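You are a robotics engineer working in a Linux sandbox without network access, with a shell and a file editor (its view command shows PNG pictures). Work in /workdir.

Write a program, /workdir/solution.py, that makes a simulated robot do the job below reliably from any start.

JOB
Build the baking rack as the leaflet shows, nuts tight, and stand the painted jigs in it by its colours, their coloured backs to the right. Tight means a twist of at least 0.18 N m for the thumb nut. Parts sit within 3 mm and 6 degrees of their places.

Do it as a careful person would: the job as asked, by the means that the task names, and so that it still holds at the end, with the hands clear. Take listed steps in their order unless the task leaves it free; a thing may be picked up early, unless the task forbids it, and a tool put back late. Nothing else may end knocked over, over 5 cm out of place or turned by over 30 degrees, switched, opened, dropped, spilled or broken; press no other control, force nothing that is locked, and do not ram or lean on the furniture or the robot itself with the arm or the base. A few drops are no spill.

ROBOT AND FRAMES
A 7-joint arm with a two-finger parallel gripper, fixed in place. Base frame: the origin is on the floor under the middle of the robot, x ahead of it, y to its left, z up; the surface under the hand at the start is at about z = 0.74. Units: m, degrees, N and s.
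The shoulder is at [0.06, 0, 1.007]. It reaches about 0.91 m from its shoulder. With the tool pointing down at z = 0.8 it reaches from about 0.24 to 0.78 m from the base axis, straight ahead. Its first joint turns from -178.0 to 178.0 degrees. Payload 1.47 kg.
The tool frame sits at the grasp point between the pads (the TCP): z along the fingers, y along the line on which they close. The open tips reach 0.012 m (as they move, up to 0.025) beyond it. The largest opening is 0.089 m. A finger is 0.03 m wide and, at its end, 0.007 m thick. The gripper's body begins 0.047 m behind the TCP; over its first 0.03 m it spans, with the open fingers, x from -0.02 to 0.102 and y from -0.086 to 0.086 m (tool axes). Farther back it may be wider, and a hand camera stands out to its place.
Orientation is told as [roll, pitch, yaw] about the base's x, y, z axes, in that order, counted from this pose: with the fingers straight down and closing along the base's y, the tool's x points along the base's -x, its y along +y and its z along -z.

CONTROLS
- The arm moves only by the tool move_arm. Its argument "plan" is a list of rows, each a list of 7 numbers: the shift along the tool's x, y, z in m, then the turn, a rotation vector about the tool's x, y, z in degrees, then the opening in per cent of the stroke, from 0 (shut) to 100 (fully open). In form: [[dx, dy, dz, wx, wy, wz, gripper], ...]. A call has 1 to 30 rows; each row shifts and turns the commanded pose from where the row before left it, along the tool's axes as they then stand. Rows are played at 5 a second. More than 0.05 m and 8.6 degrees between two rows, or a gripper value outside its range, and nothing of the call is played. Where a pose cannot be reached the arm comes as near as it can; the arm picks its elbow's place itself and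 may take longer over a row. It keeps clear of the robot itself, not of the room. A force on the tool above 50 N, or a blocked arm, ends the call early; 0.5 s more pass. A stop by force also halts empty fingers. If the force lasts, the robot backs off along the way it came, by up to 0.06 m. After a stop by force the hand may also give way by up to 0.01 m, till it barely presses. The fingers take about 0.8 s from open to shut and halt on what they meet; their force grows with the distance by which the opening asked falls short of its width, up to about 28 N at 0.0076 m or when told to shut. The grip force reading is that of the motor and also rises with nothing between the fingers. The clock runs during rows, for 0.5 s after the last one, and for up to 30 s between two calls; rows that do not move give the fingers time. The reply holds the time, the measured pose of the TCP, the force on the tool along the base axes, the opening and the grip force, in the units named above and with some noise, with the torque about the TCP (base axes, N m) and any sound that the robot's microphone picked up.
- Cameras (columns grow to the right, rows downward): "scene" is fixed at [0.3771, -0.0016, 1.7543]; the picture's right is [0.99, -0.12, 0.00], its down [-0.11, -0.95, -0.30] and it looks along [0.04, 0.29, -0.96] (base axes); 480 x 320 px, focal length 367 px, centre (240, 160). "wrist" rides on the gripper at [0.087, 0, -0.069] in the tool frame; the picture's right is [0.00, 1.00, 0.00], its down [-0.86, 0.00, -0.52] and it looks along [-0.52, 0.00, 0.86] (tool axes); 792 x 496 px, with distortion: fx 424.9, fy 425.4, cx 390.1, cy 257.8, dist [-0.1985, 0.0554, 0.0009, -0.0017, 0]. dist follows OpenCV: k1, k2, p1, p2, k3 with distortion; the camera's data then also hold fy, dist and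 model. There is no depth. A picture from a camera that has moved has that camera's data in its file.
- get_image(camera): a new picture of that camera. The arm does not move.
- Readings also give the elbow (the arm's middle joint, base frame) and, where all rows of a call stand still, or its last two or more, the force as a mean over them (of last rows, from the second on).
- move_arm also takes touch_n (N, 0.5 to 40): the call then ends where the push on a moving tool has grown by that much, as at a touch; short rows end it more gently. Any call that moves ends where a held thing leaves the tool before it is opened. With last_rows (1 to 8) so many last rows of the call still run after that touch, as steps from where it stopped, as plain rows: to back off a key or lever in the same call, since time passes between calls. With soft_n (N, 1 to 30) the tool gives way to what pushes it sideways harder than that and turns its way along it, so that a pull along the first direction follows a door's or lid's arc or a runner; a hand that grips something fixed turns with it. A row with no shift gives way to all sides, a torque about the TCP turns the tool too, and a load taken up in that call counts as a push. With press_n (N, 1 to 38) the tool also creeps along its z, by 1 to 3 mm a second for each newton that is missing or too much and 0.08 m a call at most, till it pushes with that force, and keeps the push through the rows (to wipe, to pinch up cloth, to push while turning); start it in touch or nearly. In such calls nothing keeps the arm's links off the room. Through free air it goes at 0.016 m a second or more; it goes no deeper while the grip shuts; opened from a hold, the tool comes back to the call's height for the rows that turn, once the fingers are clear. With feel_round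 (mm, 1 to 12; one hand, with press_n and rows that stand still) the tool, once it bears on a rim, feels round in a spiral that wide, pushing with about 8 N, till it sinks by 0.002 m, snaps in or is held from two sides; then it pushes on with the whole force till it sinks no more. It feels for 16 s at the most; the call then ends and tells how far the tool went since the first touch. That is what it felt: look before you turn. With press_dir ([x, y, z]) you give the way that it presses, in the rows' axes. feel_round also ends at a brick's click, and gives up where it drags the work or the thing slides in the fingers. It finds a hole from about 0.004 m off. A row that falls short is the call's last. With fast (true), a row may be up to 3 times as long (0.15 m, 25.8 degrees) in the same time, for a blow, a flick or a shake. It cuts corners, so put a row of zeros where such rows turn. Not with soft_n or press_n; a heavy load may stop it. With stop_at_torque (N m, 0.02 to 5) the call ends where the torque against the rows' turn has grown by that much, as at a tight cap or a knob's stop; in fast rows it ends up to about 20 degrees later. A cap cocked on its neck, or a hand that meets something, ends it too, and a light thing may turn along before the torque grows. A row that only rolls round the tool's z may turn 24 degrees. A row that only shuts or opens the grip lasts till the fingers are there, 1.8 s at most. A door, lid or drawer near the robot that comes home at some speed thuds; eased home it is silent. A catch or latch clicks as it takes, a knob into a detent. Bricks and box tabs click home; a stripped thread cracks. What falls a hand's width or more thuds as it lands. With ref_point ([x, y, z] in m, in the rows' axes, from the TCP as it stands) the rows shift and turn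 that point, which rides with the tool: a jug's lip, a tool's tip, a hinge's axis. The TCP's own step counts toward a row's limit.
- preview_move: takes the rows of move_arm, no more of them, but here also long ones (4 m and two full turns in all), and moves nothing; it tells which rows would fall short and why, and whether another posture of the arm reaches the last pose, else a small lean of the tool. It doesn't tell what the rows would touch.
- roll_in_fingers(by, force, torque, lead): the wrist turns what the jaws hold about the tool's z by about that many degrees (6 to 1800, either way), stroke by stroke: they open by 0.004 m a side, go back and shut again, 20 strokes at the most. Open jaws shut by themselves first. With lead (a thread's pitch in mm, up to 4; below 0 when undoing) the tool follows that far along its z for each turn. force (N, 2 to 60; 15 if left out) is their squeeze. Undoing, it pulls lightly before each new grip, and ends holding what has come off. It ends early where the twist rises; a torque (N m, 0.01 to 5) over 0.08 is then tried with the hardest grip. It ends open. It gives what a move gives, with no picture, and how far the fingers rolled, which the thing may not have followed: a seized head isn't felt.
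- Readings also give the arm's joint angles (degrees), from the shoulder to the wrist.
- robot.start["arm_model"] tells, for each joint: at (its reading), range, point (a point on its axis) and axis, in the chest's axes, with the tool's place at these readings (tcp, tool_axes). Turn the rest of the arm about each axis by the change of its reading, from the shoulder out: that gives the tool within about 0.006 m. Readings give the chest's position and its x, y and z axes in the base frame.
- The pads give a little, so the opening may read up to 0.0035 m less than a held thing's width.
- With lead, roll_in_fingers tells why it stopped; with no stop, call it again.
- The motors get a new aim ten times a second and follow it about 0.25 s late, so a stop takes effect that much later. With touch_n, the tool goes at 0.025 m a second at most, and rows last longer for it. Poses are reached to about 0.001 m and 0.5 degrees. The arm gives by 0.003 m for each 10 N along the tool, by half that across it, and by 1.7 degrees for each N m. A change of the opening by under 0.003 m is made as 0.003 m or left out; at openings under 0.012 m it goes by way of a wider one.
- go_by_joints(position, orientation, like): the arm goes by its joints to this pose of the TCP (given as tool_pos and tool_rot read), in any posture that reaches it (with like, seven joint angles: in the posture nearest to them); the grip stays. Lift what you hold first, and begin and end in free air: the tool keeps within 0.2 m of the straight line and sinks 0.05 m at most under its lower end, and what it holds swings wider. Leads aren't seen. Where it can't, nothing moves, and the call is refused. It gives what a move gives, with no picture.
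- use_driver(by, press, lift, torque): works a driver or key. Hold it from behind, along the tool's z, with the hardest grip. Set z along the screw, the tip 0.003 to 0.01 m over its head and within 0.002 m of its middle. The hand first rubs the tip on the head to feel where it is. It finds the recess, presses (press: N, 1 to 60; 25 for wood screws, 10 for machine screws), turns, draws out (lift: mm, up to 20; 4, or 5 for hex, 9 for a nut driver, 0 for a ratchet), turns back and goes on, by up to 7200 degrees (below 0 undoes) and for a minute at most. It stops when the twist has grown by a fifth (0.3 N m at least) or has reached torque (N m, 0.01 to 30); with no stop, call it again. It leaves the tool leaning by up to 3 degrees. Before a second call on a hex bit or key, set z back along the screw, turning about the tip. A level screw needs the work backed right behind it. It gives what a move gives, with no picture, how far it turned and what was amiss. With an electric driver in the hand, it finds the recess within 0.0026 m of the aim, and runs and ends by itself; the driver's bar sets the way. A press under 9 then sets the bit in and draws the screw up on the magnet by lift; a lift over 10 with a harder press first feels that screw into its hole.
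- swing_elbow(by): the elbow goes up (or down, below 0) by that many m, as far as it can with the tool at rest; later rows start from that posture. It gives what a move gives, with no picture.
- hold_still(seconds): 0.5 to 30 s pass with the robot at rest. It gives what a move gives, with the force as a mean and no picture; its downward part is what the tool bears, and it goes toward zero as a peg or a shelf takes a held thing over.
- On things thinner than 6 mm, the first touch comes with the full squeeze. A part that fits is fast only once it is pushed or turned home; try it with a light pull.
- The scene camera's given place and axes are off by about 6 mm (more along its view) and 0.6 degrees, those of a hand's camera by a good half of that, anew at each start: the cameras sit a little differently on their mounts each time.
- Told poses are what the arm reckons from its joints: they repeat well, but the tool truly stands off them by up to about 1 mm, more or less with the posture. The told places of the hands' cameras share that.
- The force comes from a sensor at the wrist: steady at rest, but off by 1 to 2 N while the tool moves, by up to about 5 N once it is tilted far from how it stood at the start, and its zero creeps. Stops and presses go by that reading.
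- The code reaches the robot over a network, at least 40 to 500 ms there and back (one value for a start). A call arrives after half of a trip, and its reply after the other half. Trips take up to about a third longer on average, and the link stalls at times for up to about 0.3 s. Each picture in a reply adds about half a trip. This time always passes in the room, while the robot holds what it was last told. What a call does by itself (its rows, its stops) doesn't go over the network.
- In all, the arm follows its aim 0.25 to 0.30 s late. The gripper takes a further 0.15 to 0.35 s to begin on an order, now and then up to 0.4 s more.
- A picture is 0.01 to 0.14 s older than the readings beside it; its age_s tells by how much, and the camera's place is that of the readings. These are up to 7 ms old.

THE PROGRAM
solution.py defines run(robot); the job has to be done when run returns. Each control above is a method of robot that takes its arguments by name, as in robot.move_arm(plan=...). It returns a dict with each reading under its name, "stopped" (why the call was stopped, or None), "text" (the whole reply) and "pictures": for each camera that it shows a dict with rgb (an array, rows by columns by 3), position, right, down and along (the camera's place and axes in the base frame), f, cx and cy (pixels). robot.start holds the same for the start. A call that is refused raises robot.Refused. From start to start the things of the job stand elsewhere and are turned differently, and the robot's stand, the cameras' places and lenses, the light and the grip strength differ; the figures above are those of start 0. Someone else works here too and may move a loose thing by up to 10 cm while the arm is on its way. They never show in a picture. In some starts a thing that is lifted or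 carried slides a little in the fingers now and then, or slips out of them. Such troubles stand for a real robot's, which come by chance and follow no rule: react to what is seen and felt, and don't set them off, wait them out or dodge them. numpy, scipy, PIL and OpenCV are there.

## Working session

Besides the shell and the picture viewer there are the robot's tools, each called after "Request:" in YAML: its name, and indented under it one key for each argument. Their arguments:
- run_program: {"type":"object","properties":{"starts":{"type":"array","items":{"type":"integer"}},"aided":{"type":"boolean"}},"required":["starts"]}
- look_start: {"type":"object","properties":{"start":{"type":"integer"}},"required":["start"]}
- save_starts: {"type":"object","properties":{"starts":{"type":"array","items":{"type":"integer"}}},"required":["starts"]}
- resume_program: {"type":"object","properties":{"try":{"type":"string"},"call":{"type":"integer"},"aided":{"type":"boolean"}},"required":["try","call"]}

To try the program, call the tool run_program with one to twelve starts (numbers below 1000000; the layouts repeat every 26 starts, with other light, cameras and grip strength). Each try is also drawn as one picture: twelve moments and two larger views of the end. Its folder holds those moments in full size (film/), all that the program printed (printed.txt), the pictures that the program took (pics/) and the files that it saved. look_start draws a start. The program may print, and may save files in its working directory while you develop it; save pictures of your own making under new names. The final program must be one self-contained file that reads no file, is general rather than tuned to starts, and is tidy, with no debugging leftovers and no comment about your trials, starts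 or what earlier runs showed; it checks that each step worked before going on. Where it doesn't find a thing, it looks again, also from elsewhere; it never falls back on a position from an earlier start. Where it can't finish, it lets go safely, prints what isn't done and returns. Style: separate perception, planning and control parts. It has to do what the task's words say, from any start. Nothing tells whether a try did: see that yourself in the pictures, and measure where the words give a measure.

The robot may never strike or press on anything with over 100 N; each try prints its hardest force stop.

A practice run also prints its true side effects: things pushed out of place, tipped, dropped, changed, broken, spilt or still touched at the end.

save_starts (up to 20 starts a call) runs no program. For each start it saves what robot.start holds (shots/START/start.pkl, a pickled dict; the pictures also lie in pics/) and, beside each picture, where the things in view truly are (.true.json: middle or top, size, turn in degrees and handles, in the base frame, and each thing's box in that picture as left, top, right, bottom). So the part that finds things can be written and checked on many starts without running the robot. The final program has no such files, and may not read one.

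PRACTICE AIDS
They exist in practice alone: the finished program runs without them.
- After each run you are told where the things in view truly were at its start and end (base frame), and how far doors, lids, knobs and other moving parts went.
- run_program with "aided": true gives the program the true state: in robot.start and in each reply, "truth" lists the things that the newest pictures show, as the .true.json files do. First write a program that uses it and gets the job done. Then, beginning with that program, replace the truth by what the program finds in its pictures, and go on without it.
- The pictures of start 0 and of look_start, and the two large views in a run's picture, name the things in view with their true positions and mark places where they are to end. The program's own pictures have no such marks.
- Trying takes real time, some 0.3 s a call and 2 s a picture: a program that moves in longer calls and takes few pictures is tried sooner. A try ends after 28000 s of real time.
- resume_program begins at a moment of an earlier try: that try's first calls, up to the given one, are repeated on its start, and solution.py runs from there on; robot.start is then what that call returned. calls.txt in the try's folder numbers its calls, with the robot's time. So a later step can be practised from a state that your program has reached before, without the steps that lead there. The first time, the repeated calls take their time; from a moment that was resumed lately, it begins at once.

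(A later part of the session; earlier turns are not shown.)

```bash
cd /workdir; cat src/35_views.py src/40_search.py
```

```text
# ======================================================================================
# Perception: pictures and the fitting of models to them
# ======================================================================================

def told_tool_pose(reading):
    turn = Rotation.from_euler("xyz", reading["tool_rot"], degrees=True).as_matrix()
    return pose(turn @ TOOL_DOWN, reading["tool_pos"])


def told_camera_pose(picture):
    return pose(axes_from(picture["along"], picture["right"]), picture["position"])


class WristCamera:
    """The lens, the told place on the hand, and how far the camera truly sits off that place."""

    def __init__(self, start):
        picture = start["pictures"]["wrist"]
        self.size = np.array(picture["rgb"].shape[1::-1])
        self.focal = np.array([picture["f"], picture.get("fy", picture["f"])])
        self.centre = np.array([picture["cx"], picture["cy"]])
        self.distortion = np.array(picture.get("dist", np.zeros(5)), float)
        self.mount = inverse(told_tool_pose(start)) @ told_camera_pose(picture)
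        self.correction = np.eye(4)
        self.labeller = PixelLabeller()

    def project(self, points):
        """The pixels of points in the camera's frame, and whether they lie in the picture."""
        k1, k2, p1, p2, k3 = self.distortion
        depth = np.maximum(points[..., 2], 1e-3)
        x, y = points[..., 0] / depth, points[..., 1] / depth
        square = np.minimum(x * x + y * y, 4)
        scale = 1 + square * (k1 + square * (k2 + square * k3))
        u = (x * scale + 2 * p1 * x * y + p2 * (square + 2 * x * x)) * self.focal[0] + self.centre[0]
        v = (y * scale + p1 * (square + 2 * y * y) + 2 * p2 * x * y) * self.focal[1] + self.centre[1]
        inside = (depth > 0.03) & (u > 3) & (v > 3) & (u < self.size[0] - 4) & (v < self.size[1] - 4)
        return np.stack([u, v], axis=-1), inside

    def ray(self, pixel):
        matrix = np.array([[self.focal[0], 0, self.centre[0]], [0, self.focal[1], self.centre[1]],
                           [0, 0, 1]])
        flat = cv2.undistortPoints(np.array([[pixel]], float), matrix, self.distortion)
        return np.append(flat.ravel(), 1)


class View:
    """One labelled picture."""

    def __init__(self, camera, picture):
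        self.camera = camera
        self.told = told_camera_pose(picture)
        self.tool = self.told @ inverse(camera.mount)
        self.labels = camera.labeller(picture["rgb"])

    @property
    def pose(self):
        return self.told @ self.camera.correction

    @property
    def eye(self):
        return self.pose[:3, 3]

    def project(self, points):
        return self.camera.project(apply(inverse(self.pose), points))

    def region(self, labels):
        """Where the picture shows one of the labels."""
        return ((labels >> np.arange(32)) & 1).astype(np.uint8)[self.labels[0]]

    def label_at(self, pixels):
        column, row = np.moveaxis(np.clip(pixels + 0.5, 0, self.camera.size - 1).astype(int), -1, 0)
        return 1 << self.labels[0][row, column].astype(int)

    def belief(self, labels, pixels):
        """How likely it is that these places, between pixels too, show one of the labels."""
        pixels = np.clip(pixels, 0, self.camera.size - 1.001)
        corner = pixels.astype(int)
        part, total = pixels - corner, 0
        for i, j in itertools.product((0, 1), repeat=2):
            first, second, share = self.labels[:, corner[..., 1] + j, corner[..., 0] + i]
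            value = ((labels >> first) & 1) * share + ((labels >> second) & 1) * (255 - share)
            total = total + value * np.abs((1 - i - part[..., 0]) * (1 - j - part[..., 1]))
        return total / 255

    def unhidden(self, points, blocks=None):
        """The pixels of the points, and which of them neither a block nor a finger hides."""
        pixels, seen = self.project(points)
        seen &= self.label_at(pixels) != FINGER
        if blocks and seen.any():
            seen[seen] = ~blocks.hide(self.eye, points[seen])
        return pixels, seen


class Blocks:
    """The solid cores of some things, which hide what lies behind them."""

    def __init__(self, things):
        boxes = [(thing.pose @ place, half) for thing in things for place, half in thing.shape.boxes]
        places = np.reshape([place for place, _ in boxes], (-1, 4, 4))
        self.axes, self.centres = places[:, :3, :3], places[:, :3, 3]
        self.halves = np.reshape([half for _, half in boxes], (-1, 3)) - MM

    def hide(self, eye, points):
        rays, offsets = points - eye, self.centres - eye
        aim, ranges = unit(rays.mean(axis=0)), np.linalg.norm(offsets, axis=1)
        cone = np.arccos(np.clip(unit(rays) @ aim, -1, 1)).max()
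        spans = np.linalg.norm(self.halves, axis=1) / ranges
        near = (spans > 0.9) | (np.arccos(np.clip(unit(offsets) @ aim, -1, 1)) < cone + 1.3 * spans)
        steps = rays @ self.axes[near] + 1e-12
        middles, halves = offsets[near, None] @ self.axes[near], self.halves[near, None]
        low, high = (middles - halves) / steps, (middles + halves) / steps
        enter, leave = np.minimum(low, high).max(axis=2), np.maximum(low, high).min(axis=2)
        return ((enter < leave) & (enter < 1) & (leave > 0)).any(axis=0)


@dataclass
class Evidence:
    """How the edges in the pictures bear on a pose."""
    normal: np.ndarray = field(default_factory=lambda: np.zeros((6, 6)))    # of least squares
    pull: np.ndarray = field(default_factory=lambda: np.zeros(6))
    seen: float = 0                               # edge samples in plain view
    support: float = 0                            # those that were found, less those refuted

    def __add__(self, other):
        return Evidence(self.normal + other.normal, self.pull + other.pull, self.seen + other.seen,
                        self.support + other.support)

    @property
    def quality(self):
        return self.support / (self.seen + 5)


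def gather_evidence(view, shape, place, reach, blocks=None, pivot=None):
    """Looks for each edge of the shape up to `reach` pixels to either side of its place."""
    pivot = place[:3, 3] if pivot is None else pivot
    points, tangents, inward, labels = shape.outline(apply(inverse(place), view.eye))
    points, tangents, inward = apply(place, points), tangents @ place[:3, :3].T, inward @ place[:3, :3].T
    if shape is OPEN_FINGERS:
        pixels, seen = view.project(points)
    else:
        pixels, seen = view.unhidden(points, blocks)
    if not seen.any():
        return Evidence()
    points, pixels, labels = points[seen], pixels[seen], labels[seen]
    nudges = np.stack([tangents[seen], inward[seen], *np.tile(np.eye(3)[:, None], (1, len(points), 1))])
    moves = (view.project(points + 1e-5 * nudges)[0] - pixels) / 1e-5
    outward = unit(moves[0] @ np.array([[0, 1], [-1, 0]]))
    outward *= np.where((outward * moves[1]).sum(axis=1) > 0, -1, 1)[:, None]

    steps = np.arange(-reach - 2, reach + 3)
    line = pixels[:, None] + outward[:, None] * steps[:, None]
    belief = view.belief(labels[:, None], line)
    signal = np.where((labels == WIRE)[:, None], 3 * np.gradient(belief, axis=1), 2 * belief - 1)
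    before, after = signal[:, 1:-2], signal[:, 2:-1]
    strength = np.minimum(np.maximum(before, signal[:, :-3]), -np.minimum(after, signal[:, 3:]))
    crossing = (before > 0) & (after <= 0) & (strength > 0.2)
    if shape is not OPEN_FINGERS:
        crossing &= view.label_at(line[:, 3:]) != FINGER
    offsets = np.where(crossing, steps[1:-2] + before / np.maximum(before - after, 1e-6), 1e3)
    nearest = np.arange(len(points)), np.abs(offsets).argmin(axis=1)
    offset, strength = offsets[nearest], np.clip(strength[nearest], 0, 1) * crossing[nearest]

    slope = (moves[2:] * outward).sum(axis=2).T
    jacobian = np.hstack([slope, np.cross(points - pivot, slope)])
    weight = 0.2 * strength / (1 + (3 * offset / reach) ** 2) ** 2
    found = np.abs(offset) < np.maximum(1.3, 0.6 * MM * np.linalg.norm(slope, axis=1))
    refuted = ~found & (belief[:, reach] < 0.5) & (labels != WIRE)
    return Evidence(jacobian.T @ (jacobian * weight[:, None]), jacobian.T @ (weight * offset),
                    len(points), found.sum() - 0.5 * refuted.sum())


def trust(shift, turn, axes=np.eye(3)):
    """The weight of a belief about a pose that is good to these spreads along and about the axes."""
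    spreads = np.concatenate([np.broadcast_to(shift, 3), np.radians(np.broadcast_to(turn, 3))])
    both = np.kron(np.eye(2), axes)
    return both @ np.diag(spreads ** -2.0) @ both.T


def offset_between(place, origin):
    return np.concatenate([place[:3, 3] - origin[:3, 3], rotvec(place[:3, :3] @ origin[:3, :3].T)])


def stepped(place, step):
    return pose(twist(step)[:3, :3] @ place[:3, :3], place[:3, 3] + step[:3])


LOOSELY = trust(8 * MM, 20)
LEVEL = trust((15 * MM, 15 * MM, 1.5 * MM), (0.2, 0.2, 10))


def fit(views, shape, start, prior=LOOSELY, reaches=(8, 6, 4, 3, 3), blocks=None, riders=()):
    """The pose near `start` at which the shape's edges meet those in the views, and the evidence.

    `riders` are further shapes that move with it, each with its pose in the frame of the first."""
    place, evidence = start, Evidence()
    for reach in reaches:
        evidence = sum((gather_evidence(view, member, place @ offset, reach, blocks, place[:3, 3])
                        for view in views for member, offset in ((shape, np.eye(4)), *riders)), Evidence())
        pull = evidence.pull - prior @ offset_between(place, start)
        place = stepped(place, np.linalg.solve(evidence.normal + prior, pull))
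    return place, evidence


def calibrate(camera, views, things, reaches):
    """Finds how the camera truly sits on the hand, from the open fingers and from large things."""
    starts, size = [thing.pose for thing in things], 6 + 6 * len(things)
    mount_prior = trust(10 * MM, 0.6 if things else 0.01)
    for reach in reaches:
        normal, pull = np.zeros((size, size)), np.zeros(size)
        normal[:6, :6] = mount_prior
        pull[:6] = -mount_prior @ offset_between(camera.correction, np.eye(4))
        for view in views:
            sights = [(OPEN_FINGERS, view.tool, 0)]
            sights += [(thing.shape, thing.pose, 6 + 6 * k) for k, thing in enumerate(things)]
            for shape, place, column in sights:
                evidence = gather_evidence(view, shape, place, reach)
                axes = view.told[:3, :3]
                effect = np.zeros((6, size))      # on the thing's place as the camera sees it
                effect[:, :6] = -np.kron(np.eye(2), axes)
                effect[:3, 3:6] = -np.cross(axes.T, place[:3, 3] - view.eye).T
                if column:
                    effect[:, column:column + 6] = np.eye(6)
                share = 1 if column else 1 / len(views)
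                normal += share * effect.T @ evidence.normal @ effect
                pull += share * effect.T @ evidence.pull
        for k, (thing, start) in enumerate(zip(things, starts)):
            span = slice(6 + 6 * k, 12 + 6 * k)
            normal[span, span] += LEVEL
            pull[span] -= LEVEL @ offset_between(thing.pose, start)
        step = np.linalg.solve(normal, pull).reshape(-1, 6)
        camera.correction = stepped(camera.correction, step[0])
        for thing, own in zip(things, step[1:]):
            thing.pose = stepped(thing.pose, own)


# ======================================================================================
# Perception: finding things
# ======================================================================================

NOMINAL_TABLE_HEIGHT = 0.74
GOOD_FIT = 0.35                                   # the least quality of a fit that counts as found


class PlanMap:
    """How far the views agree that a level plane shows some labels: from -1 (no) to 1 (yes)."""

    CELL = 4 * MM

    def __init__(self, views, labels, height, centre, radius, against=-1):
        steps = np.arange(-radius, radius, self.CELL)
        self.origin = np.array([centre[0] - radius, centre[1] - radius, height])
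        points = self.origin + np.dstack([*np.meshgrid(steps + radius, steps + radius),
                                          np.zeros((len(steps),) * 2)])
        total = weights = 0
        for view in views:
            pixels, seen = view.unhidden(points)
            shown = view.label_at(pixels)
            seen &= shown & (labels | against) != 0
            total = total + seen * np.where(shown & labels, 1, -1)
            weights = weights + seen
        self.values = (total / (weights + 0.1)).astype(np.float32)

    def at(self, points):
        cells = np.clip(np.round((points - self.origin) / self.CELL).astype(int), 0, len(self.values) - 1)
        return self.values[cells[..., 1], cells[..., 0]]

    def take_rectangle(self, length, width):
        """The pose and score of the best rectangle of that size, which then leaves the map."""
        size, best = len(self.values), (-np.inf,)
        inner = tuple(int(side / self.CELL / 2) * 2 + 1 for side in (length, width))
        outer = (inner[0] + 4, inner[1] + 4)
        for yaw in np.arange(0, 180, 3.0):
            turn = cv2.getRotationMatrix2D((size / 2, size / 2), yaw, 1)
            turned = cv2.warpAffine(self.values, turn, (size, size))
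            inside, both = (cv2.boxFilter(turned, -1, box, normalize=False) for box in (inner, outer))
            scores = inside / np.prod(inner) - 0.3 * (both - inside) / (np.prod(outer) - np.prod(inner))
            _, score, _, at = cv2.minMaxLoc(scores)
            if score > best[0]:
                best = score, yaw, cv2.invertAffineTransform(turn) @ (*at, 1)
        score, yaw, at = best
        corners = cv2.boxPoints((tuple(at), inner, yaw))
        cv2.fillConvexPoly(self.values, np.round(corners).astype(np.int32), -0.5)
        return flat_pose(*(self.origin + self.CELL * np.append(at, 0)), yaw), score


# The labels, height, length and width of the top by which a large thing is found.
TOPS = {STAND: (PLATE | STUD, 0.008, 0.25, 0.125), BAR: (BAR_TOP | HOLE, 0.028, 0.236, 0.018),
        HOLDER: (HOLDER_TOP | HOLE, 0.03, 0.22, 0.086), PEG_BOARD: (WOOD, 0.012, 0.229, 0.106),
        OTHER_BOARD: (WOOD, 0.012, 0.251, 0.128), LEAFLET: (PAPER, 0.005, 0.42, 0.04)}


def find_large(views, shape, table, centre, radius, tries=2):
    """The places of this shape on the table within `radius` of `centre`, the likeliest first."""
    labels, height, length, width = TOPS[shape]
    plan = PlanMap(views, labels, table + height, centre, radius + length / 2)
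    found = []
    for _ in range(tries):
        top, score = plan.take_rectangle(length, width)
        if score < 0.2:
            break
        foot = shifted(top, -height * Z)
        turns = {STAND: (0, 180), LEAFLET: (0, 180), BAR: (0,)}.get(shape, (90,))
        lead = -0.02 * Y if shape is LEAFLET else np.zeros(3)
        fits = [fit(views, shape, foot @ pose(rot(Z, turn)) @ pose(p=lead), LEVEL, (16, 10, 6, 4, 3))
                for turn in turns]
        place, evidence = max(fits, key=lambda result: result[1].support)
        if distance(place[:2, 3], centre[:2]) < radius:
            found.append((score + evidence.quality, Thing(shape, place, views=views[:1], quality=evidence.quality)))
    return [thing for _, thing in sorted(found, key=lambda pair: -pair[0])]


def match_faces(views, shape, turns, places, blocks):
    """For many poses at once: how much of the surface falls on pixels with its labels."""
    points = np.einsum("nij,kj->nki", turns, shape.marks) + places[:, None]
    normals = np.einsum("nij,kj->nki", turns, shape.mark_normals)
    scores = np.zeros(len(turns))
    for view in views:
        if view.unhidden(places[:1], blocks)[1][0]:
            pixels, seen = view.project(points)
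            labels = view.label_at(pixels)
            worth = np.select([labels & shape.mark_labels != 0, labels & (shape.body | FINGER) != 0],
                              [1, 0.1], -1)
            facing = np.maximum(normals @ unit(view.eye - places[0]), 0)
            scores += (worth * facing * seen).sum(axis=1)
    return scores


def search_pose(views, shape, point, blocks):
    """Finds the pose of a small part of which only a point within it is known."""
    rng = np.random.default_rng(0)
    anchor = JIG_HEAD if shape is JIG else np.zeros(3)
    turns = Rotation.random(700 if shape is JIG else 250, rng).as_matrix()
    anchors = np.tile(point, (len(turns), 1))
    if shape is LONG_SPACER:
        anchors[1:] += turns[1:, :, 2] * rng.uniform(-0.02, 0.02, (len(turns) - 1, 1))
    for spread in (1, 0.7, 0.45, 0.3, 0):
        scores = match_faces(views[:4], shape, turns, anchors - turns @ anchor, blocks)
        best = []
        for k in np.argsort(-scores)[:200]:
            axes = slice(None) if shape is JIG else slice(2, 3)
            if all(np.abs(turns[k] - turns[j])[:, axes].max() > 0.25 for j in best):
                best.append(k)
            if len(best) == 8:
                break
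        if spread:
            jitter = rng.normal(size=(len(best), 40, 6)) * spread
            jitter[:, 0] = 0
            anchors = (anchors[best, None] + 3.5 * MM * jitter[..., :3]).reshape(-1, 3)
            turns = (Rotation.from_rotvec(0.25 * jitter[..., 3:].reshape(-1, 3)).as_matrix()
                     @ np.repeat(turns[best], 40, axis=0))
    fits = [fit(views, shape, pose(turns[k], anchors[k] - turns[k] @ anchor), blocks=blocks)
            for k in best[:3]]
    return max(fits, key=lambda result: result[1].support)


def nearest_views(views, point, blocks, count=6):
    showing = [view for view in views if view.unhidden(point[None], blocks)[1][0]]
    return sorted(showing, key=lambda view: distance(view.eye, point))[:count]


def jig_colour(views, place):
    points = apply(place, JIG.marks[JIG.mark_labels == PAINT])
    labels = np.concatenate([view.label_at(view.project(points)[0]) for view in views])
    return max(COLOURS, key=lambda name: np.count_nonzero(labels == COLOURS[name]))


def cover(mask, view, thing):
    """Marks the pixels that a small part accounts for."""
    pixels, seen = view.project(apply(thing.pose, thing.shape.points[::2]))
    if seen.any():
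        hull = cv2.convexHull(np.round(pixels).astype(np.int32))
        cv2.fillConvexPoly(mask, hull, 1)
        cv2.polylines(mask, [hull], True, 1, 5)


KINDS = ((BRASS | BRASS_END, (LONG_SPACER, SHORT_SPACER)), (KNURL | NUT_TOP, (NUT,)),
         (PAINT | BELLY | EYE, (JIG,)))


def unexplained(view, labels, things):
    """Per pixel: 1 where it shows the labels, -1 where not, 0 where a known small part is."""
    known = np.zeros(view.labels.shape[1:], np.uint8)
    for thing in things:
        if thing.shape in SMALL_PARTS:
            cover(known, view, thing)
    region = cv2.morphologyEx(view.region(labels), cv2.MORPH_CLOSE, np.ones((9, 9), np.uint8))
    return np.where(known, 0, 2 * region.astype(np.int8) - 1).astype(np.int8)


def blob_rays(view, votes, table):
    """Points at all likely heights on the rays through the unexplained blobs of one view."""
    solid = cv2.morphologyEx((votes > 0).astype(np.uint8), cv2.MORPH_OPEN, np.ones((5, 5), np.uint8))
    _, _, stats, centroids = cv2.connectedComponentsWithStats(solid)
    heights = table + np.arange(0.005, 0.115, 0.003)
    rays = [view.pose[:3, :3] @ view.camera.ray(centroid)
            for centroid, area in zip(centroids[1:], stats[1:, cv2.CC_STAT_AREA]) if area > 60]
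    return [view.eye + ray * ((heights - view.eye[2]) / ray[2])[:, None] for ray in rays if ray[2] < 0]


def discover(views, things, wanted, table, allowed):
    """The parts of the wanted shapes that are not yet among `things`; `allowed` tests their places."""
    blocks = Blocks(thing for thing in things if thing.shape not in SMALL_PARTS)
    found = []
    for labels, shapes in KINDS:
        refuted = []
        for _ in range(30 if set(shapes) & set(wanted) else 0):
            votes = [unexplained(view, labels, things + found) for view in views]
            rays = [ray for view, vote in zip(views, votes) for ray in blob_rays(view, vote, table)]
            if not rays:
                break
            points = np.vstack(rays)
            ayes = noes = 0
            for view, vote in zip(views, votes):
                pixels, seen = view.unhidden(points, blocks)
                soft = cv2.blur(vote.astype(np.float32), (13, 13))
                value = seen * cv2.remap(soft, pixels[None].astype(np.float32), None, 0)[0]
                ayes, noes = ayes + np.maximum(value, 0), noes + np.maximum(-value, 0)
            scores = np.where(allowed(points) & (ayes > 1.2), (ayes - 2 * noes) / (ayes + noes + 1), 0)
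            for point in refuted:
                scores[np.linalg.norm(points - point, axis=1) < 0.015] = 0
            if scores.max() < 0.15:
                break
            point = points[scores.argmax()]
            near = nearest_views(views, point, blocks)
            fits = [(shape, *search_pose(near, shape, point, blocks)) for shape in shapes]
            shape, place, evidence = max(fits, key=lambda result: result[2].support)
            thing = Thing(shape, place, jig_colour(near, place) if shape is JIG else "", near, evidence.quality)
            apart = all(distance(thing.centre, other.centre) > 0.008 for other in things + found
                        if other.shape in SMALL_PARTS)
            if evidence.quality > GOOD_FIT and apart:
                found.append(thing)
            else:
                refuted.append(point)
    return found
```

```bash
cd /workdir; cat src/57_moves.py; cat dev.py; cat train.py
```

```text
# ======================================================================================
# Planning: the job and its next move
# ======================================================================================

@dataclass(eq=False)
class Place:
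    """Where a part belongs, in the frame of the stand."""
    name: str
    shape: Shape
    pose: np.ndarray
    depth: float
    colour: str = ""
    part: Thing = None        # the part that has been built in here

    def takes(self, thing):
        return thing.shape is self.shape and thing.colour == self.colour and not thing.built_in


ROWS = {"rear": (36, LONG_SPACER, ("blue", "bronze", "pink", "bronze", "blue")),
        "front": (-36, SHORT_SPACER, ("bronze", "green", "pink", "green", "bronze"))}
STUD_STUB = 20                # how far a stud stands out of its spacer, in millimetres
SLOT_DEPTH = 0.0245
THREAD_START = 0.006          # a nut stands this much above its place before it is turned


def leaflet_steps():
    """The places of the parts, step by step as the leaflet shows them."""
    def at(x, y, z):
        return pose(p=np.array([x, y, z]) * MM)

    spacers, bars, nuts, jig_rows = [], [], [], []
    for row, (y, spacer, colours) in ROWS.items():
        seat = PLATE_HEIGHT + spacer.length
        top = seat + EAR_THICKNESS
        for side, x in (("left", -STUD_X), ("right", STUD_X)):
            spacers.append(Place(f"{row} {side} spacer", spacer, at(x, y, seat - spacer.length / 2),
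                                 (spacer.length + STUD_STUB) * MM))
            nuts.append(Place(f"{row} {side} nut", NUT, at(x, y, top + NUT_HEIGHT / 2),
                              (STUD_STUB - EAR_THICKNESS) * MM))
        bars.append(Place(f"{row} bar", BAR, at(0, y, top - BAR_HEIGHT), STUD_STUB * MM))
        jig_rows.append([Place(f"{row} jig {k + 1} ({colour})", JIG, at(x, y, top) @ JIG_IN_SLOT,
                               SLOT_DEPTH, colour) for k, (x, colour) in enumerate(zip(BAR_SLOTS, colours))])
    return [spacers, bars, nuts, *jig_rows]


def turned_about(place, step=15):
    return [place @ pose(rot(Z, angle)) for angle in range(0, 360, step)]


def final_goals(place, stand):
    if place.shape is JIG:
        offsets = [place.pose @ inverse(JIG_IN_SLOT) @ JIG_ENTERING]
    elif place.shape is BAR:
        offsets = turned_about(place.pose, 180)
    elif place.shape is NUT:
        offsets = turned_about(place.pose)
    else:
        offsets = turned_about(place.pose) + turned_about(place.pose @ pose(rot(X, 180)))
    return [Goal(offset, 0, stand, place.depth, final=True) for offset in offsets]


def slot_goals(scene, steps, part):
    """The free slots in which a jig can wait to be gripped anew: in the holder or, the wrong way
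    round, in the finished rack."""
    mouths = [(mouth, 1.5, base) for base, mouth in scene.slots() if base.shape is HOLDER]
    places = list(itertools.chain(*steps))
    if all(place.part for place in places if place.shape is not JIG):
        mouths += [(place.pose @ inverse(JIG_IN_SLOT) @ pose(rot(Z, 180)), 2.5, scene.stand)
                   for place in places if place.shape is JIG]
    others = np.vstack([thing.skin for thing in scene.others(part) if thing.shape in SMALL_PARTS] + [Z[None]])
    goals = []
    for mouth, cost, base in mouths:
        x, y, z = apply(inverse(base.pose @ mouth), others).T / MM
        if not ((np.abs(x + 5) < 20) & (np.abs(y) < 12) & (z > -20) & (z < 80)).any():
            goals.append(Goal(mouth @ JIG_ENTERING, cost, base, SLOT_DEPTH))
    return goals


def resting_poses(part):
    """How a part can be set down on the table: its turn, and the cost of going on from there."""
    as_it_is = (part.pose[:3, :3], 7.0)
    if part.shape is JIG:
        return [as_it_is] + [(rot(X, side * 93) @ rot(Z, -side * spin), 7.2)
                             for side in (1, -1) for spin in (0, FACET_ANGLE)]
    if part.shape is BAR:
        return [(np.eye(3), 1.5)]
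    if part.shape is NUT:
        return [(np.eye(3), 1.5), (rot(X, 46), 3.5), as_it_is]
    ends = [np.eye(3), rot(X, 180)]
    return [(end, 1.5) for end in ends] + [(end @ rot(X, 90), 4.5) for end in ends] + [as_it_is]


def gap_to_stand(place, points):
    """How far the points lie outside the outline of the stand at this place."""
    return (np.abs(apply(inverse(place), points)[:, :2]) - STAND.boxes[0][1][:2]).max(axis=1)


def table_goals(scene, planner):
    """Free places on the table, within easy reach, where a part can wait to be gripped anew."""
    shape, shoulder = planner.part.shape, planner.reach.kinematics.shoulder
    steps = np.arange(-0.4, 0.4, 0.01)
    spots = np.dstack([*np.meshgrid(steps, steps), np.zeros((len(steps),) * 2)]).reshape(-1, 3)
    spots = spots + (*scene.stand.pose[:2, 3], scene.table)
    taken = ((planner.terrain.coarse[planner.terrain.cells(spots)] > scene.table + MM) | ~scene.on_table(spots)
             | ~scene.in_work_area(spots) | (gap_to_stand(scene.stand.pose, spots) < 0.03)
             | (np.linalg.norm(spots - scene.stand.centre, axis=1) > 0.31))
    room = cv2.distanceTransform(np.uint8(~taken).reshape(len(steps), -1), cv2.DIST_L2, 5).ravel() * 0.01
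    scores = np.minimum(room, 0.09) - 0.2 * np.abs(np.linalg.norm((spots - shoulder)[:, :2], axis=1) - 0.46)
    scores[(room < 0.025) | (np.linalg.norm(spots - planner.part.centre, axis=1) < 0.03)] = -1
    goals = []
    for rank in range(3):
        spot = spots[scores.argmax()]
        if scores.max() <= -1:
            break
        scores[np.linalg.norm(spots - spot, axis=1) < 0.07] = -1
        for turn, cost in resting_poses(planner.part):
            skin = shape.skin @ turn.T
            middle = turn @ (JIG_HEAD / 2 if shape is JIG else np.zeros(3))
            rest = pose(turn, (*-middle[:2], -skin[:, 2].min()))
            for yaw in range(0, 360, 15 if cost < 2 else 30):
                goal = flat_pose(*spot, yaw) @ rest
                awkward = abs(goal[:3, 2] @ unit((spot - shoulder) * (1, 1, 0)))
                if planner.terrain.gaps(goal[None], shape.skin[::7], planner.terrain.coarse)[0] > -MM:
                    goals.append(Goal(goal, cost + 0.2 * rank + awkward))
    return goals


def dearer(goals, extra):
    return [replace(goal, cost=goal.cost + extra) for goal in goals]


def misfit(part, place, stand):
    """How far a part is from sitting at a place, as a share of what is allowed."""
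    seat = stand.pose @ place.pose
    relative = inverse(seat) @ part.pose
    if part.shape is JIG:
        return max(distance(part.centre, apply(seat, JIG_HEAD)) / (3.5 * MM), angle_between(relative[:3, 2], Z) / 7,
                   angle_between(relative[:3, 0], X) / 30)
    if part.shape is BAR:
        ends = apply(relative, np.outer((-1, 1), STUD_X * MM * X))
        return max(np.linalg.norm(np.abs(ends) - STUD_X * MM * X, axis=1).max() / (2.2 * MM),
                   angle_between(relative[:3, 2], Z) / 8)
    axis = relative[:3, 2] * (1 if part.shape is NUT else np.sign(relative[2, 2]))
    return max(np.linalg.norm(relative[:3, 3]) / (2.6 * MM), angle_between(axis, Z) / 12)


def seated(part, place, stand):
    """The pose of a part that sits exactly at the place, the way round that it now is."""
    turns = [np.eye(3)] if part.shape is JIG else [np.eye(3), rot(Z, 180)]
    return min((stand.pose @ place.pose @ pose(turn) for turn in turns), key=lambda seat: turn_between(seat, part.pose))


class Strategy:
    """Chooses the next move that brings a part nearer to its place."""

    GOOD_ENOUGH, TOO_DEAR = 2.5, 20
    DRAG_COST = 6.5
    LONGEST_PULL = 0.042      # of the stand, from where it first stood

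    def __init__(self, kinematics, scene, steps):
        self.kinematics, self.scene, self.steps = kinematics, scene, steps
        self.stand_at_first = scene.stand.pose

    def planner(self, part):
        return Planner(self.kinematics, part, self.scene.others(part), self.scene.table)

    def loose(self):
        return [thing for thing in self.scene.things if thing.shape in PART_COUNTS and not thing.built_in]

    def next_move(self, places):
        """The next move toward filling the open places of one step; None if there is none."""
        if places[0].shape is BAR:                # the near bar goes first: it is the stand's handle
            places = [min(places, key=lambda place: distance(self.spot(place), self.kinematics.shoulder))]
        return (self.clear_the_stand() or self.pull_the_stand() or self.finish_nut(places) or self.advance(places)
                or self.clear_the_way(places))

    def spot(self, place):
        return apply(self.scene.stand.pose, place.pose[:3, 3])

    def parts_for(self, places):
        return [part for part in self.loose() if any(place.takes(part) for place in places)]

    def on_stud(self, nut, place):
        x, y, z = apply(inverse(self.scene.stand.pose @ place.pose), nut.centre)
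        return nut.shape is place.shape is NUT and is_upright(nut) and np.hypot(x, y) < 3 * MM and z < THREAD_START + 2 * MM

    def finish_nut(self, places):
        for nut, place in itertools.product(self.loose(), places):
            if self.on_stud(nut, place):
                nut.pose = pose(p=(*self.spot(place)[:2], nut.pose[2, 3]))
                planner = self.planner(nut)
                if pick := planner.square_pick(1.5) or planner.square_pick(6):
                    return Tightening(nut, *pick, final_goals(place, self.scene.stand)[0])
        return None

    def advance(self, places):
        """The best move of a part for one of the places: into it, or else to where it is easier to take."""
        stand, best = self.scene.stand, None
        parts = [part for part in self.parts_for(places)
                 if not any(self.on_stud(part, place) for place in itertools.chain(*self.steps))]
        parts.sort(key=lambda part: (len(part.failed_picks) + part.doubts // 2, -part.handled * is_upright(part),
                                     not is_upright(part), distance(part.centre, stand.centre)))
        for part in parts:
            planner = self.planner(part)
            goals = [goal for place in places if place.takes(part) for goal in final_goals(place, stand)]
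            best = planner.transfer(goals, part.shape in (NUT, BAR), best.cost if best else self.TOO_DEAR) or best
            if (not best or best.cost > self.GOOD_ENOUGH) and not planner.easy_to_take():
                best = self.aside(planner, best.cost if best else self.TOO_DEAR) or best
            if best and best.cost <= self.GOOD_ENOUGH + 3 * (part.shape is JIG):
                break
        return best

    def aside(self, planner, limit):
        """The best move that leaves the part in a slot or on the table, easier to take than now."""
        part, best = planner.part, None
        again = 2.0 * part.handled                # moves that led nowhere make further ones dearer

        def bound():
            return best.cost if best else limit

        def rising(place):
            return place[2, 2] if part.shape is NUT else abs(place[2, 2])

        if part.shape is JIG:
            goals = slot_goals(self.scene, self.steps, part)
            best = planner.transfer(dearer(goals, again * is_upright(part)), limit=limit)
        if part.shape is not JIG or not is_upright(part):
            goals = [replace(goal, cost=goal.cost + again * (rising(goal.pose) < rising(part.pose) + 0.2))
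                     for goal in table_goals(self.scene, planner)]
            best = planner.transfer(goals, limit=bound()) or best
            if part.shape in SMALL_PARTS and bound() > self.DRAG_COST + again + 1:
                drag = planner.drag(self.scene.on_table)
                if drag and drag.cost + self.DRAG_COST + again < bound():
                    best = replace(drag, cost=drag.cost + self.DRAG_COST + again)
        return best

    def first_aside(self, parts):
        return next(filter(None, (self.aside(self.planner(part), self.TOO_DEAR) for part in parts)), None)

    def clear_the_stand(self):
        """A move of a loose part that lies on the stand, or so near that the rack would shut it in."""
        stand, places = self.scene.stand, list(itertools.chain(*self.steps))
        room = 0.03 if not any(place.part for place in places) else 0
        return self.first_aside(
            part for part in self.loose() if part.shape is not BAR and part.handled < 4
            and part.centre[2] < self.scene.table + 0.03
            and gap_to_stand(stand.pose, part.skin).min() < room * (part.shape is JIG)
            and all(misfit(part, place, stand) > 2 for place in places if place.takes(part)))

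    def clear_the_way(self, places):
        """A move of a loose thing that lies next to one of the places, or next to a part for them."""
        parts = self.parts_for(places)
        spots = [part.centre for part in parts] + [self.spot(place) for place in places]
        gaps = {thing: min(distance(thing.centre, spot) for spot in spots) + 0.015 * thing.handled
                for thing in self.loose() if thing not in parts}
        return self.first_aside(thing for thing in sorted(gaps, key=gaps.get) if gaps[thing] < 0.1)

    def overreach(self, place):
        studs = apply(place, [(x * MM, row[0] * MM, 0) for x in (-STUD_X, STUD_X) for row in ROWS.values()])
        return np.linalg.norm((studs - self.kinematics.shoulder)[:, :2], axis=1).max() - EASY_REACH

    def pull_the_stand(self):
        """If its studs are hard to reach, a slide of the stand toward the robot, held by a bar."""
        stand, scene = self.scene.stand, self.scene
        bars = [bar for bar in scene.all(BAR) if bar.built_in]
        if not bars or stand.handled >= 3 or self.overreach(stand.pose) < 6 * MM:
            return None
        obstacles = [(thing.skin[thing.skin[:, 2] < scene.table + 0.01], 30 if thing.shape in SMALL_PARTS else 300)
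                     for thing in scene.others(stand) if not thing.built_in]
        obstacles = [(near, weight) for points, weight in obstacles
                     if len(near := thinned(points[gap_to_stand(stand.pose, points) < 0.08], 3 * MM))]

        def cost(end):
            pushed = sum(weight * max(0, 3 * MM - gap_to_stand(end, points).min()) for points, weight in obstacles)
            return (pushed + 300 * max(0, self.overreach(end)) + 10 * distance(end[:3, 3], stand.centre)
                    + 0.04 * turn_between(end, stand.pose))

        steps = np.arange(-0.042, 0.043, 0.006)
        ends = [self.stand_at_first @ flat_pose(x, y, 0, turn) for x in steps for y in steps
                for turn in range(-15, 16, 3) if np.hypot(x, y) <= self.LONGEST_PULL]
        end = min((end for end in ends if self.overreach(end) < self.overreach(stand.pose) - 4 * MM),
                  key=cost, default=None)
        planner = self.planner(min(bars, key=lambda bar: distance(bar.centre, self.kinematics.shoulder)))
        pick = end is not None and (planner.square_pick(1.5) or planner.square_pick(6))
        return Slide(planner.part, *pick, end @ inverse(stand.pose) @ pick[1].tool, 0) if pick else None
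import os,pickle,time,traceback,sys,json
cv2.setNumThreads(1)
_J=open('joints.txt','w',buffering=1);_T=open('trace.txt','w',buffering=1);_LOG=[];_W=[None];_c0=time.process_time()
def tr(*a):
    w=_W[0];print('%4.0f %3.0f'%(w.arm.reading['t'] if w else 0,time.process_time()-_c0),*a,file=_T)
def mmv(v): return (np.asarray(v)*1e3).round(1).tolist()
def tilt(T): return round(np.degrees(np.arccos(-T[2,2]*.9999)))
def desc(p):
    if p is None: return 'None'
    n=f'{p.part.name}@{mmv(apply(inverse(_W[0].scene.stand.pose),p.part.centre))} up{p.part.pose[2,2]:.2f} q{p.part.quality:.2f} '
    if isinstance(p,Slide): return n+f"{'pull' if p.grasp else 'drag'}{distance(p.end[:3,3],p.pick.tool[:3,3])*1e3:.0f}/{p.cost:.1f}"
    if isinstance(p,Tightening): return n+'tighten'
    return n+f"{'F' if p.goal.final else p.goal.base.shape.name[0].upper() if p.goal.base else 'T'}{tilt(p.pick.tool)}>{tilt(p.place.tool)}/{p.cost:.1f} {p.grasp.family[:2]} pad{PAD_POINTS[p.grasp.family[2]].tolist()} open{(p.pick.opening-p.grasp.width)*1e3:.0f}"
def wrap(cls,name,after):
    f=getattr(cls,name)
    def g(self,*a,**k):
        try: r=f(self,*a,**k)
        except (Trouble,Stale) as e:
            if not getattr(e,'seen',0): e.seen=1;tr('  !!',name,type(e).__name__,e)
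            raise
        after(self,r,*a,**k);return r
    setattr(cls,name,g)
def snap(w): return [(t.name,t.pose.copy(),t.built_in,t is w.held,t.quality,id(t)) for t in w.scene.things]
def _pic(w,v):
    v.n=len(_LOG);_LOG.append(dict(t=w.arm.reading['t'],told=v.told,tool=v.tool,width=w.arm.width,corr=w.camera.correction,before=snap(w),hold=w.hold if w.held else None,truth=_TR[0],caller=sys._getframe(2).f_code.co_name,table=w.scene.table,posture=w.arm.posture))
wrap(Scout,'picture',_pic)
_up=Scene.update
def _update(sc,views,held=None):
    old={t:t.centre.copy() for t in sc.things};r=_up(sc,views,held);w=_W[0]
    msg=[f'-{t.name}' for t in old if t not in sc.things]+[f'+{t.name}{mmv(apply(inverse(sc.stand.pose),t.centre))}q{t.quality:.2f}' for t in sc.things if t not in old]+[f'~{t.name}{mmv(t.centre-old[t])}q{t.quality:.2f}' for t in sc.things if t in old and distance(t.centre,old[t])>1.2e-3]
    tr('    see',[v.n for v in views][::max(1,len(views)-1)],'stand q%.2f'%sc.stand.quality,*msg)
    for v in views: _LOG[v.n]['after']=snap(w)
    if len(views)>1: pickle.dump(_LOG,open('log.pkl','wb'))
    return r
Scene.update=_update
_fh=find_hold
def find_hold(view,shape,hold):
    h,q=_fh(view,shape,hold);A,B=inverse(hold),inverse(h);c=JIG_HEAD if shape is JIG else np.zeros(3)
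    tr('    hold',view.n,mmv(apply(B,c)-apply(A,c)),np.degrees(rotvec(B[:3,:3]@A[:3,:3].T)).round(1).tolist(),'q%.2f'%q)
    return (hold,q) if os.path.exists('/workdir/NOHOLD') else (h,q)
wrap(Strategy,'next_move',lambda s,r,pl:tr('PLAN',len(pl),pl[0].name.split(' (')[0],'::',desc(r)))
wrap(Worker,'lower',lambda s,r,*a,**k:r and tr('    lower short',round(r*1e3,1),s.arm.force.round(1).tolist(),sys._getframe(2).f_code.co_name))
wrap(Worker,'grip',lambda s,r,m:tr('  grip w%.1f f%.0f'%(s.arm.width*1e3,s.arm.reading['grasp_force'])))
wrap(Worker,'seat',lambda s,r,g,t,wd:tr('  seat',r,mmv(s.arm.tool[:3,3]-t[:3,3]),s.arm.force.round(1).tolist()))
wrap(Worker,'transfer',lambda s,r,m:m.goal.final and tr('  result',mmv(apply(inverse(s.scene.stand.pose),m.part.centre)),'q%.2f'%m.part.quality,'misfit %.2f'%min(misfit(m.part,p,s.scene.stand) for st in leaflet_steps() for p in st if p.shape is m.part.shape)))
for n in('approach','travel','recover','drag','pull','deliver'): wrap(Worker,n,lambda *a,**k:0)
_call=Arm.call
def _c(a,control,**k):
    z=a.tool[2,3];q0=a.posture
    if a.reading['t']>_CAP[0]: raise TimeoutError
    try: _call(a,control,**k)
    except Trouble as e:
        if control=='go_by_joints': print('NO',q0.round().tolist(),np.round(k['like']).tolist(),str(e)[25:60],file=_J)
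        raise
    if control=='go_by_joints': print('OK',q0.round().tolist(),np.round(k['like']).tolist(),a.posture.round().tolist(),file=_J)
    if control=='roll_in_fingers': tr('    roll',a.reading.get('fingers rolled'),'dz%.1f'%((a.tool[2,3]-z)*1e3),a.stopped)
    elif 'feel_round' in k: tr('    feel dz%.1f'%((a.tool[2,3]-z)*1e3),a.stopped)
    elif a.stopped and 'touch_n' not in k: tr('    stop',control,a.stopped)
Arm.call=_c
wrap(Job,'search',lambda s,r:tr('SEARCH lost',s.scene.lost))
wrap(Scout,'first_survey',lambda s,r:tr('SURVEY',mmv(s.camera.correction[:3,3]),np.degrees(rotvec(s.camera.correction[:3,:3])).round(2),'table %.1f'%(s.scene.table*1e3),'missing',s.scene.missing(),[(t.name,round(float(t.quality),2)) for t in s.scene.things if t.shape not in SMALL_PARTS]))
_TR=[None];_CAP=[3600];_print=print
def print(*a,**k):
    if 'file' in k: return _print(*a,**k)
    tr('PRINT',*a)
def run(robot):
    _gi=robot.get_image
    def gi(**k):
        r=_gi(**k);_TR[0]=r.get('truth');return r
    robot.get_image=gi
    job=Job(robot);_W[0]=job.worker
    try:
        try: job.do()
        except Trouble as e: print('Giving up',e)
        job.leave()
    except TimeoutError: _print('TIME')
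    except Exception: tr(traceback.format_exc());_print(traceback.format_exc()[-300:])
    pickle.dump(_LOG,open('log.pkl','wb'));tr('END');_print('cpu %.0f pics %d undone %d'%(time.process_time()-_c0,len(_LOG),sum(not p.part for st in job.steps for p in st)))
import os,sys
os.environ['OPENBLAS_NUM_THREADS']='1';os.environ['OMP_NUM_THREADS']='1'
import numpy as np,cv2,glob,pickle,time
cv2.setNumThreads(1)
from scipy.linalg.blas import sgemm
W_=(8,16,24,36,48);NC=22;HEAD=16;f4=np.float32
def prep(rgb):
    a=np.log(rgb.astype(f4)+16);l=a.mean(-1);return np.stack([(l-4.6)*1.5,(a[...,0]-a[...,2])*2-.5,(2*a[...,1]-a[...,0]-a[...,2])*3],-1)
def shapes():
    S={'c0':(27,W_[0])}
    for k in range(1,5): S[f'd{k}']=(4*W_[k-1],W_[k]);S[f'c{k}']=(9*W_[k],W_[k])
    for k in(3,2,1): S[f'u{k}']=(W_[k+1],W_[k]);S[f'e{k}']=(9*W_[k],W_[k])
    S['u0']=(W_[1],4*HEAD);S['s0']=(W_[0],HEAD);S['o']=(HEAD,NC);return S
def init():
    r=np.random.default_rng(0);P={}
    for k,(a,b) in shapes().items(): P[k]=(r.normal(size=(a,b))*np.sqrt((.4 if k[0] in'ce' and k!='c0' else 1.2)/a)).astype(f4);P[k+'b']=np.zeros(b,f4)
    return P
def rows3(x):
    B,H,W,C=x.shape;p=np.zeros((H+2,B,W+2,C),f4);p[1:-1,:,1:-1]=x.transpose(1,0,2,3)
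    return np.ascontiguousarray(np.lib.stride_tricks.as_strided(p,(H+2,B,W,3*C),p.strides)).reshape(-1,3*C)
def conv(x,w):
    B,H,W,C=x.shape;r=rows3(x);n=B*H*W;s=B*W;w=w.reshape(3,3*C,-1);o=r[:n]@w[0]
    for k in(1,2): sgemm(1.,w[k].T,r[k*s:k*s+n].T,1.,o.T,overwrite_c=1)
    return o.reshape(H,B,W,-1).transpose(1,0,2,3),r
def convb(g,w,r,need=True):
    B,H,W,D=g.shape;n=B*H*W;s=B*W;gt=np.ascontiguousarray(g.transpose(1,0,2,3)).reshape(n,D);gw=np.vstack([r[k*s:k*s+n].T@gt for k in range(3)])
    if not need: return None,gw
    return conv(g,np.ascontiguousarray(w.reshape(3,3,-1,D)[::-1,::-1].transpose(0,1,3,2)).reshape(9*D,-1))[0],gw
def s2d(x): B,H,W,C=x.shape;return x.reshape(B,H//2,2,W//2,2*C).transpose(0,1,3,2,4).reshape(B,H//2,W//2,4*C)
def d2s(x): B,H,W,C=x.shape;return x.reshape(B,H,W,2,C//2).transpose(0,1,3,2,4).reshape(B,2*H,2*W,C//4)
def mm(x,w): return (x.reshape(-1,x.shape[-1])@w).reshape(*x.shape[:-1],-1)
def up(x): return x.repeat(2,1).repeat(2,2)
def down(g): g=g[:,::2]+g[:,1::2];return g[:,:,::2]+g[:,:,1::2]
def relu(x): return np.maximum(x,0,out=x)
def fl(x): return x.reshape(-1,x.shape[-1])
def csum(g): g=fl(g);return np.ones(len(g),f4)@g
def forward(P,x,sel=None):
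    K={};y,K['rc0']=conv(x,P['c0']);a=[relu(np.ascontiguousarray(y)+P['c0b'])]
    def res(h,n):
        y,K['r'+n]=conv(h,P[n]);K['h'+n]=h;o=h+y;o+=P[n+'b'];K['o'+n]=relu(o);return o
    for k in range(1,5):
        K[f's{k}']=s2d(a[-1]);a.append(res(relu(mm(K[f's{k}'],P[f'd{k}'])+P[f'd{k}b']),f'c{k}'))
    b=a[4]
    for k in(3,2,1):
        K[f'b{k}']=b;b=res(relu(up(mm(b,P[f'u{k}'])+P[f'u{k}b'])+a[k]),f'e{k}')
    K['b0']=b;h=fl(d2s(mm(b,P['u0'])+P['u0b']));a0=fl(a[0])
    if sel is not None: h=h[sel];a0=a0[sel]
    h=relu(h+a0@P['s0']);K.update(a=a,h=h,a0=a0);return h@P['o']+P['ob'],K
def backward(P,K,g,sel):
    G={};a=K['a'];G['o']=K['h'].T@g;G['ob']=csum(g);g=(g@P['o'].T)*(K['h']>0);G['s0']=K['a0'].T@g;G['s0b']=0*P['s0b']
    full=np.zeros((a[0].size//W_[0],HEAD),f4);full[sel]=g;g0=g@P['s0'].T;g=s2d(full.reshape(*a[0].shape[:3],HEAD))
    G['u0']=fl(K['b0']).T@fl(g);G['u0b']=csum(g);g=mm(g,P['u0'].T);skip={}
    def res(g,n):
        g=g*(K['o'+n]>0);gx,G[n]=convb(g,P[n],K['r'+n]);G[n+'b']=csum(g);g+=gx;g*=K['h'+n]>0;return g
    for k in(1,2,3):
        skip[k]=g=res(g,f'e{k}');g=down(g);G[f'u{k}']=fl(K[f'b{k}']).T@fl(g);G[f'u{k}b']=csum(g);g=mm(g,P[f'u{k}'].T)
    for k in(4,3,2,1):
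        g=res(g+skip[k] if k<4 else g,f'c{k}');G[f'd{k}']=fl(K[f's{k}']).T@fl(g);G[f'd{k}b']=csum(g);g=np.ascontiguousarray(d2s(mm(g,P[f'd{k}'].T)))
    fl(g)[sel]+=g0;g*=a[0]>0;G['c0']=convb(g,P['c0'],K['rc0'],False)[1];G['c0b']=csum(g);return G
def predict(P,rgb):
    x=prep(np.pad(rgb,((0,0),(4,4),(0,0)),'edge'))[None];z=forward(P,x)[0].reshape(496,800,NC)[:,4:-4];z=np.exp(z-z.max(2,keepdims=True));return z/z.sum(2,keepdims=True)
SETS=np.zeros((256,NC),f4);SETS[np.arange(NC),np.arange(NC)]=1;SETS[22,:4]=1
CW=np.ones(256,f4);CW[[8,9,10,11,12,13,14,15,17,18,19,20]]=3;CW[16]=5;CW[255]=0
FOCUS={0:.3,1:.5,2:.5,3:.5,4:1,5:.7,6:1.3,7:.3,8:1,9:1.3,10:1.5,11:.5,12:1.5,13:.6,14:1.5,16:1,17:.5,18:1,19:.4,20:.4,21:.7,22:.9}
class Data:
    def __init__(s,files):
        s.f=files;s.r=np.random.default_rng();s.pool=[s.load() for _ in range(60)]
    def read(s):
        if s.r.random()<.003: s.f=glob.glob('data/*.npz')
        try: d=np.load(s.f[s.r.integers(len(s.f))]);return d['rgb'],d['lab']
        except Exception: return s.read()
    def load(s):
        rgb,lab=s.read();sub=lab[::3,::3];n=np.bincount(sub.ravel(),minlength=256)
        w=np.zeros(256)
        for k,v in FOCUS.items(): w[k]=v/(n[k]+40)
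        p=np.cumsum(w[sub].ravel());i=np.searchsorted(p,s.r.random(200)*p[-1]);return rgb,lab,np.c_[i%sub.shape[1],i//sub.shape[1]]*3
    def crop(s,S):
        r=s.r;rgb,lab,pts=s.pool[r.integers(len(s.pool))];c=pts[r.integers(200)]+r.uniform(-.35,.35,2)*S
        if r.random()<.3:
            A=np.diag([r.choice([-1,1]),1.]) if r.random()<.6 else np.array([[0,r.choice([-1,1])],[r.choice([-1,1]),0.]]);c=np.floor(c)+.5
        else:
            a=r.uniform(0,6.283);sc=np.exp(r.uniform(-.5,.45));A=sc*np.array([[np.cos(a),-np.sin(a)],[np.sin(a),np.cos(a)]])@np.diag([r.choice([-1,1])*np.exp(r.normal()*.06),1])
        Mx=np.c_[A,c-A@[(S-1)/2,(S-1)/2]];x=cv2.warpAffine(rgb,Mx,(S,S),flags=cv2.INTER_CUBIC|16,borderMode=cv2.BORDER_REPLICATE).astype(f4);y=cv2.warpAffine(lab,Mx,(S,S),flags=cv2.INTER_NEAREST|16,borderValue=255)
        if r.random()<.35: x=cv2.GaussianBlur(x,(0,0),r.uniform(.4,1.2))
        m=x.mean(2,keepdims=True);x=np.maximum(m+(x-m)*f4(r.uniform(.87,1.15)),0)
        x=((x/128)**f4(np.exp(r.normal()*.09)))*(128*np.exp(r.normal()*.2+r.normal(size=3)*[.04,.02,.05])).astype(f4)
        if r.random()<.5: x+=r.standard_normal((S,S,3 if r.random()<.5 else 1),f4)*f4(r.uniform(0,4))
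        edge=cv2.morphologyEx(y,cv2.MORPH_GRADIENT,np.ones((5,5)))>0
        return prep(x.clip(0,255)),y,CW[y]*np.where(edge,f4(3),f4(1))
    def batch(s,B,S):
        if s.r.random()<.4: s.pool[s.r.integers(len(s.pool))]=s.load()
        return [np.array(v) for v in zip(*[s.crop(S) for _ in range(B)])]
if __name__=='__main__':
    out,minutes,lr0=sys.argv[1],float(sys.argv[2]),float(sys.argv[3]);P=pickle.load(open(sys.argv[4],'rb')) if len(sys.argv)>4 else init()
    print(sum(v.size for v in P.values()));D=Data(sorted(glob.glob('data/*.npz')));m={k:0*v for k,v in P.items()};v2={k:0*v for k,v in P.items()};t0=time.time();it=0;acc=[];last=t0
    while (f:=(time.time()-t0)/60/minutes)<1:
        x,y,w=D.batch(6,128);y=y.ravel();w=w.ravel();pr=np.minimum(1,w*.1);sel=np.where(D.r.random(len(w),f4)<pr)[0];ws=(w[sel]/pr[sel]);ws/=ws.sum()
        z,K=forward(P,x,sel);p=np.exp(z-z.max(1,keepdims=True));p/=p.sum(1,keepdims=True);q=p*SETS[y[sel]]+f4(1e-12)*SETS[y[sel]];sq=q.sum(1,keepdims=True)
        G=backward(P,K,(p-q/sq)*ws[:,None],sel);it+=1;acc.append(-(np.log(sq[:,0])*ws).sum())
        gn=np.sqrt(sum((g*g).sum() for g in G.values()));cl=min(1,1.5/gn);lr=lr0*min(1,it/200)*(min(1,(1-f)/.6)*.99+.01)
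        for k in P:
            g=G[k]*cl;m[k]+=.1*(g-m[k]);v2[k]+=.01*(g*g-v2[k]);P[k]-=(lr*(m[k]/(np.sqrt(v2[k]/(1-.99**it))+1e-7)+.02*P[k])).astype(f4)
        if time.time()-last>300: last=time.time();print(it,round(f,2),np.mean(acc).round(4),round(gn,2),flush=True);acc=[];pickle.dump(P,open(out,'wb'))
    pickle.dump(P,open(out,'wb'));print('done',it,np.mean(acc))
```

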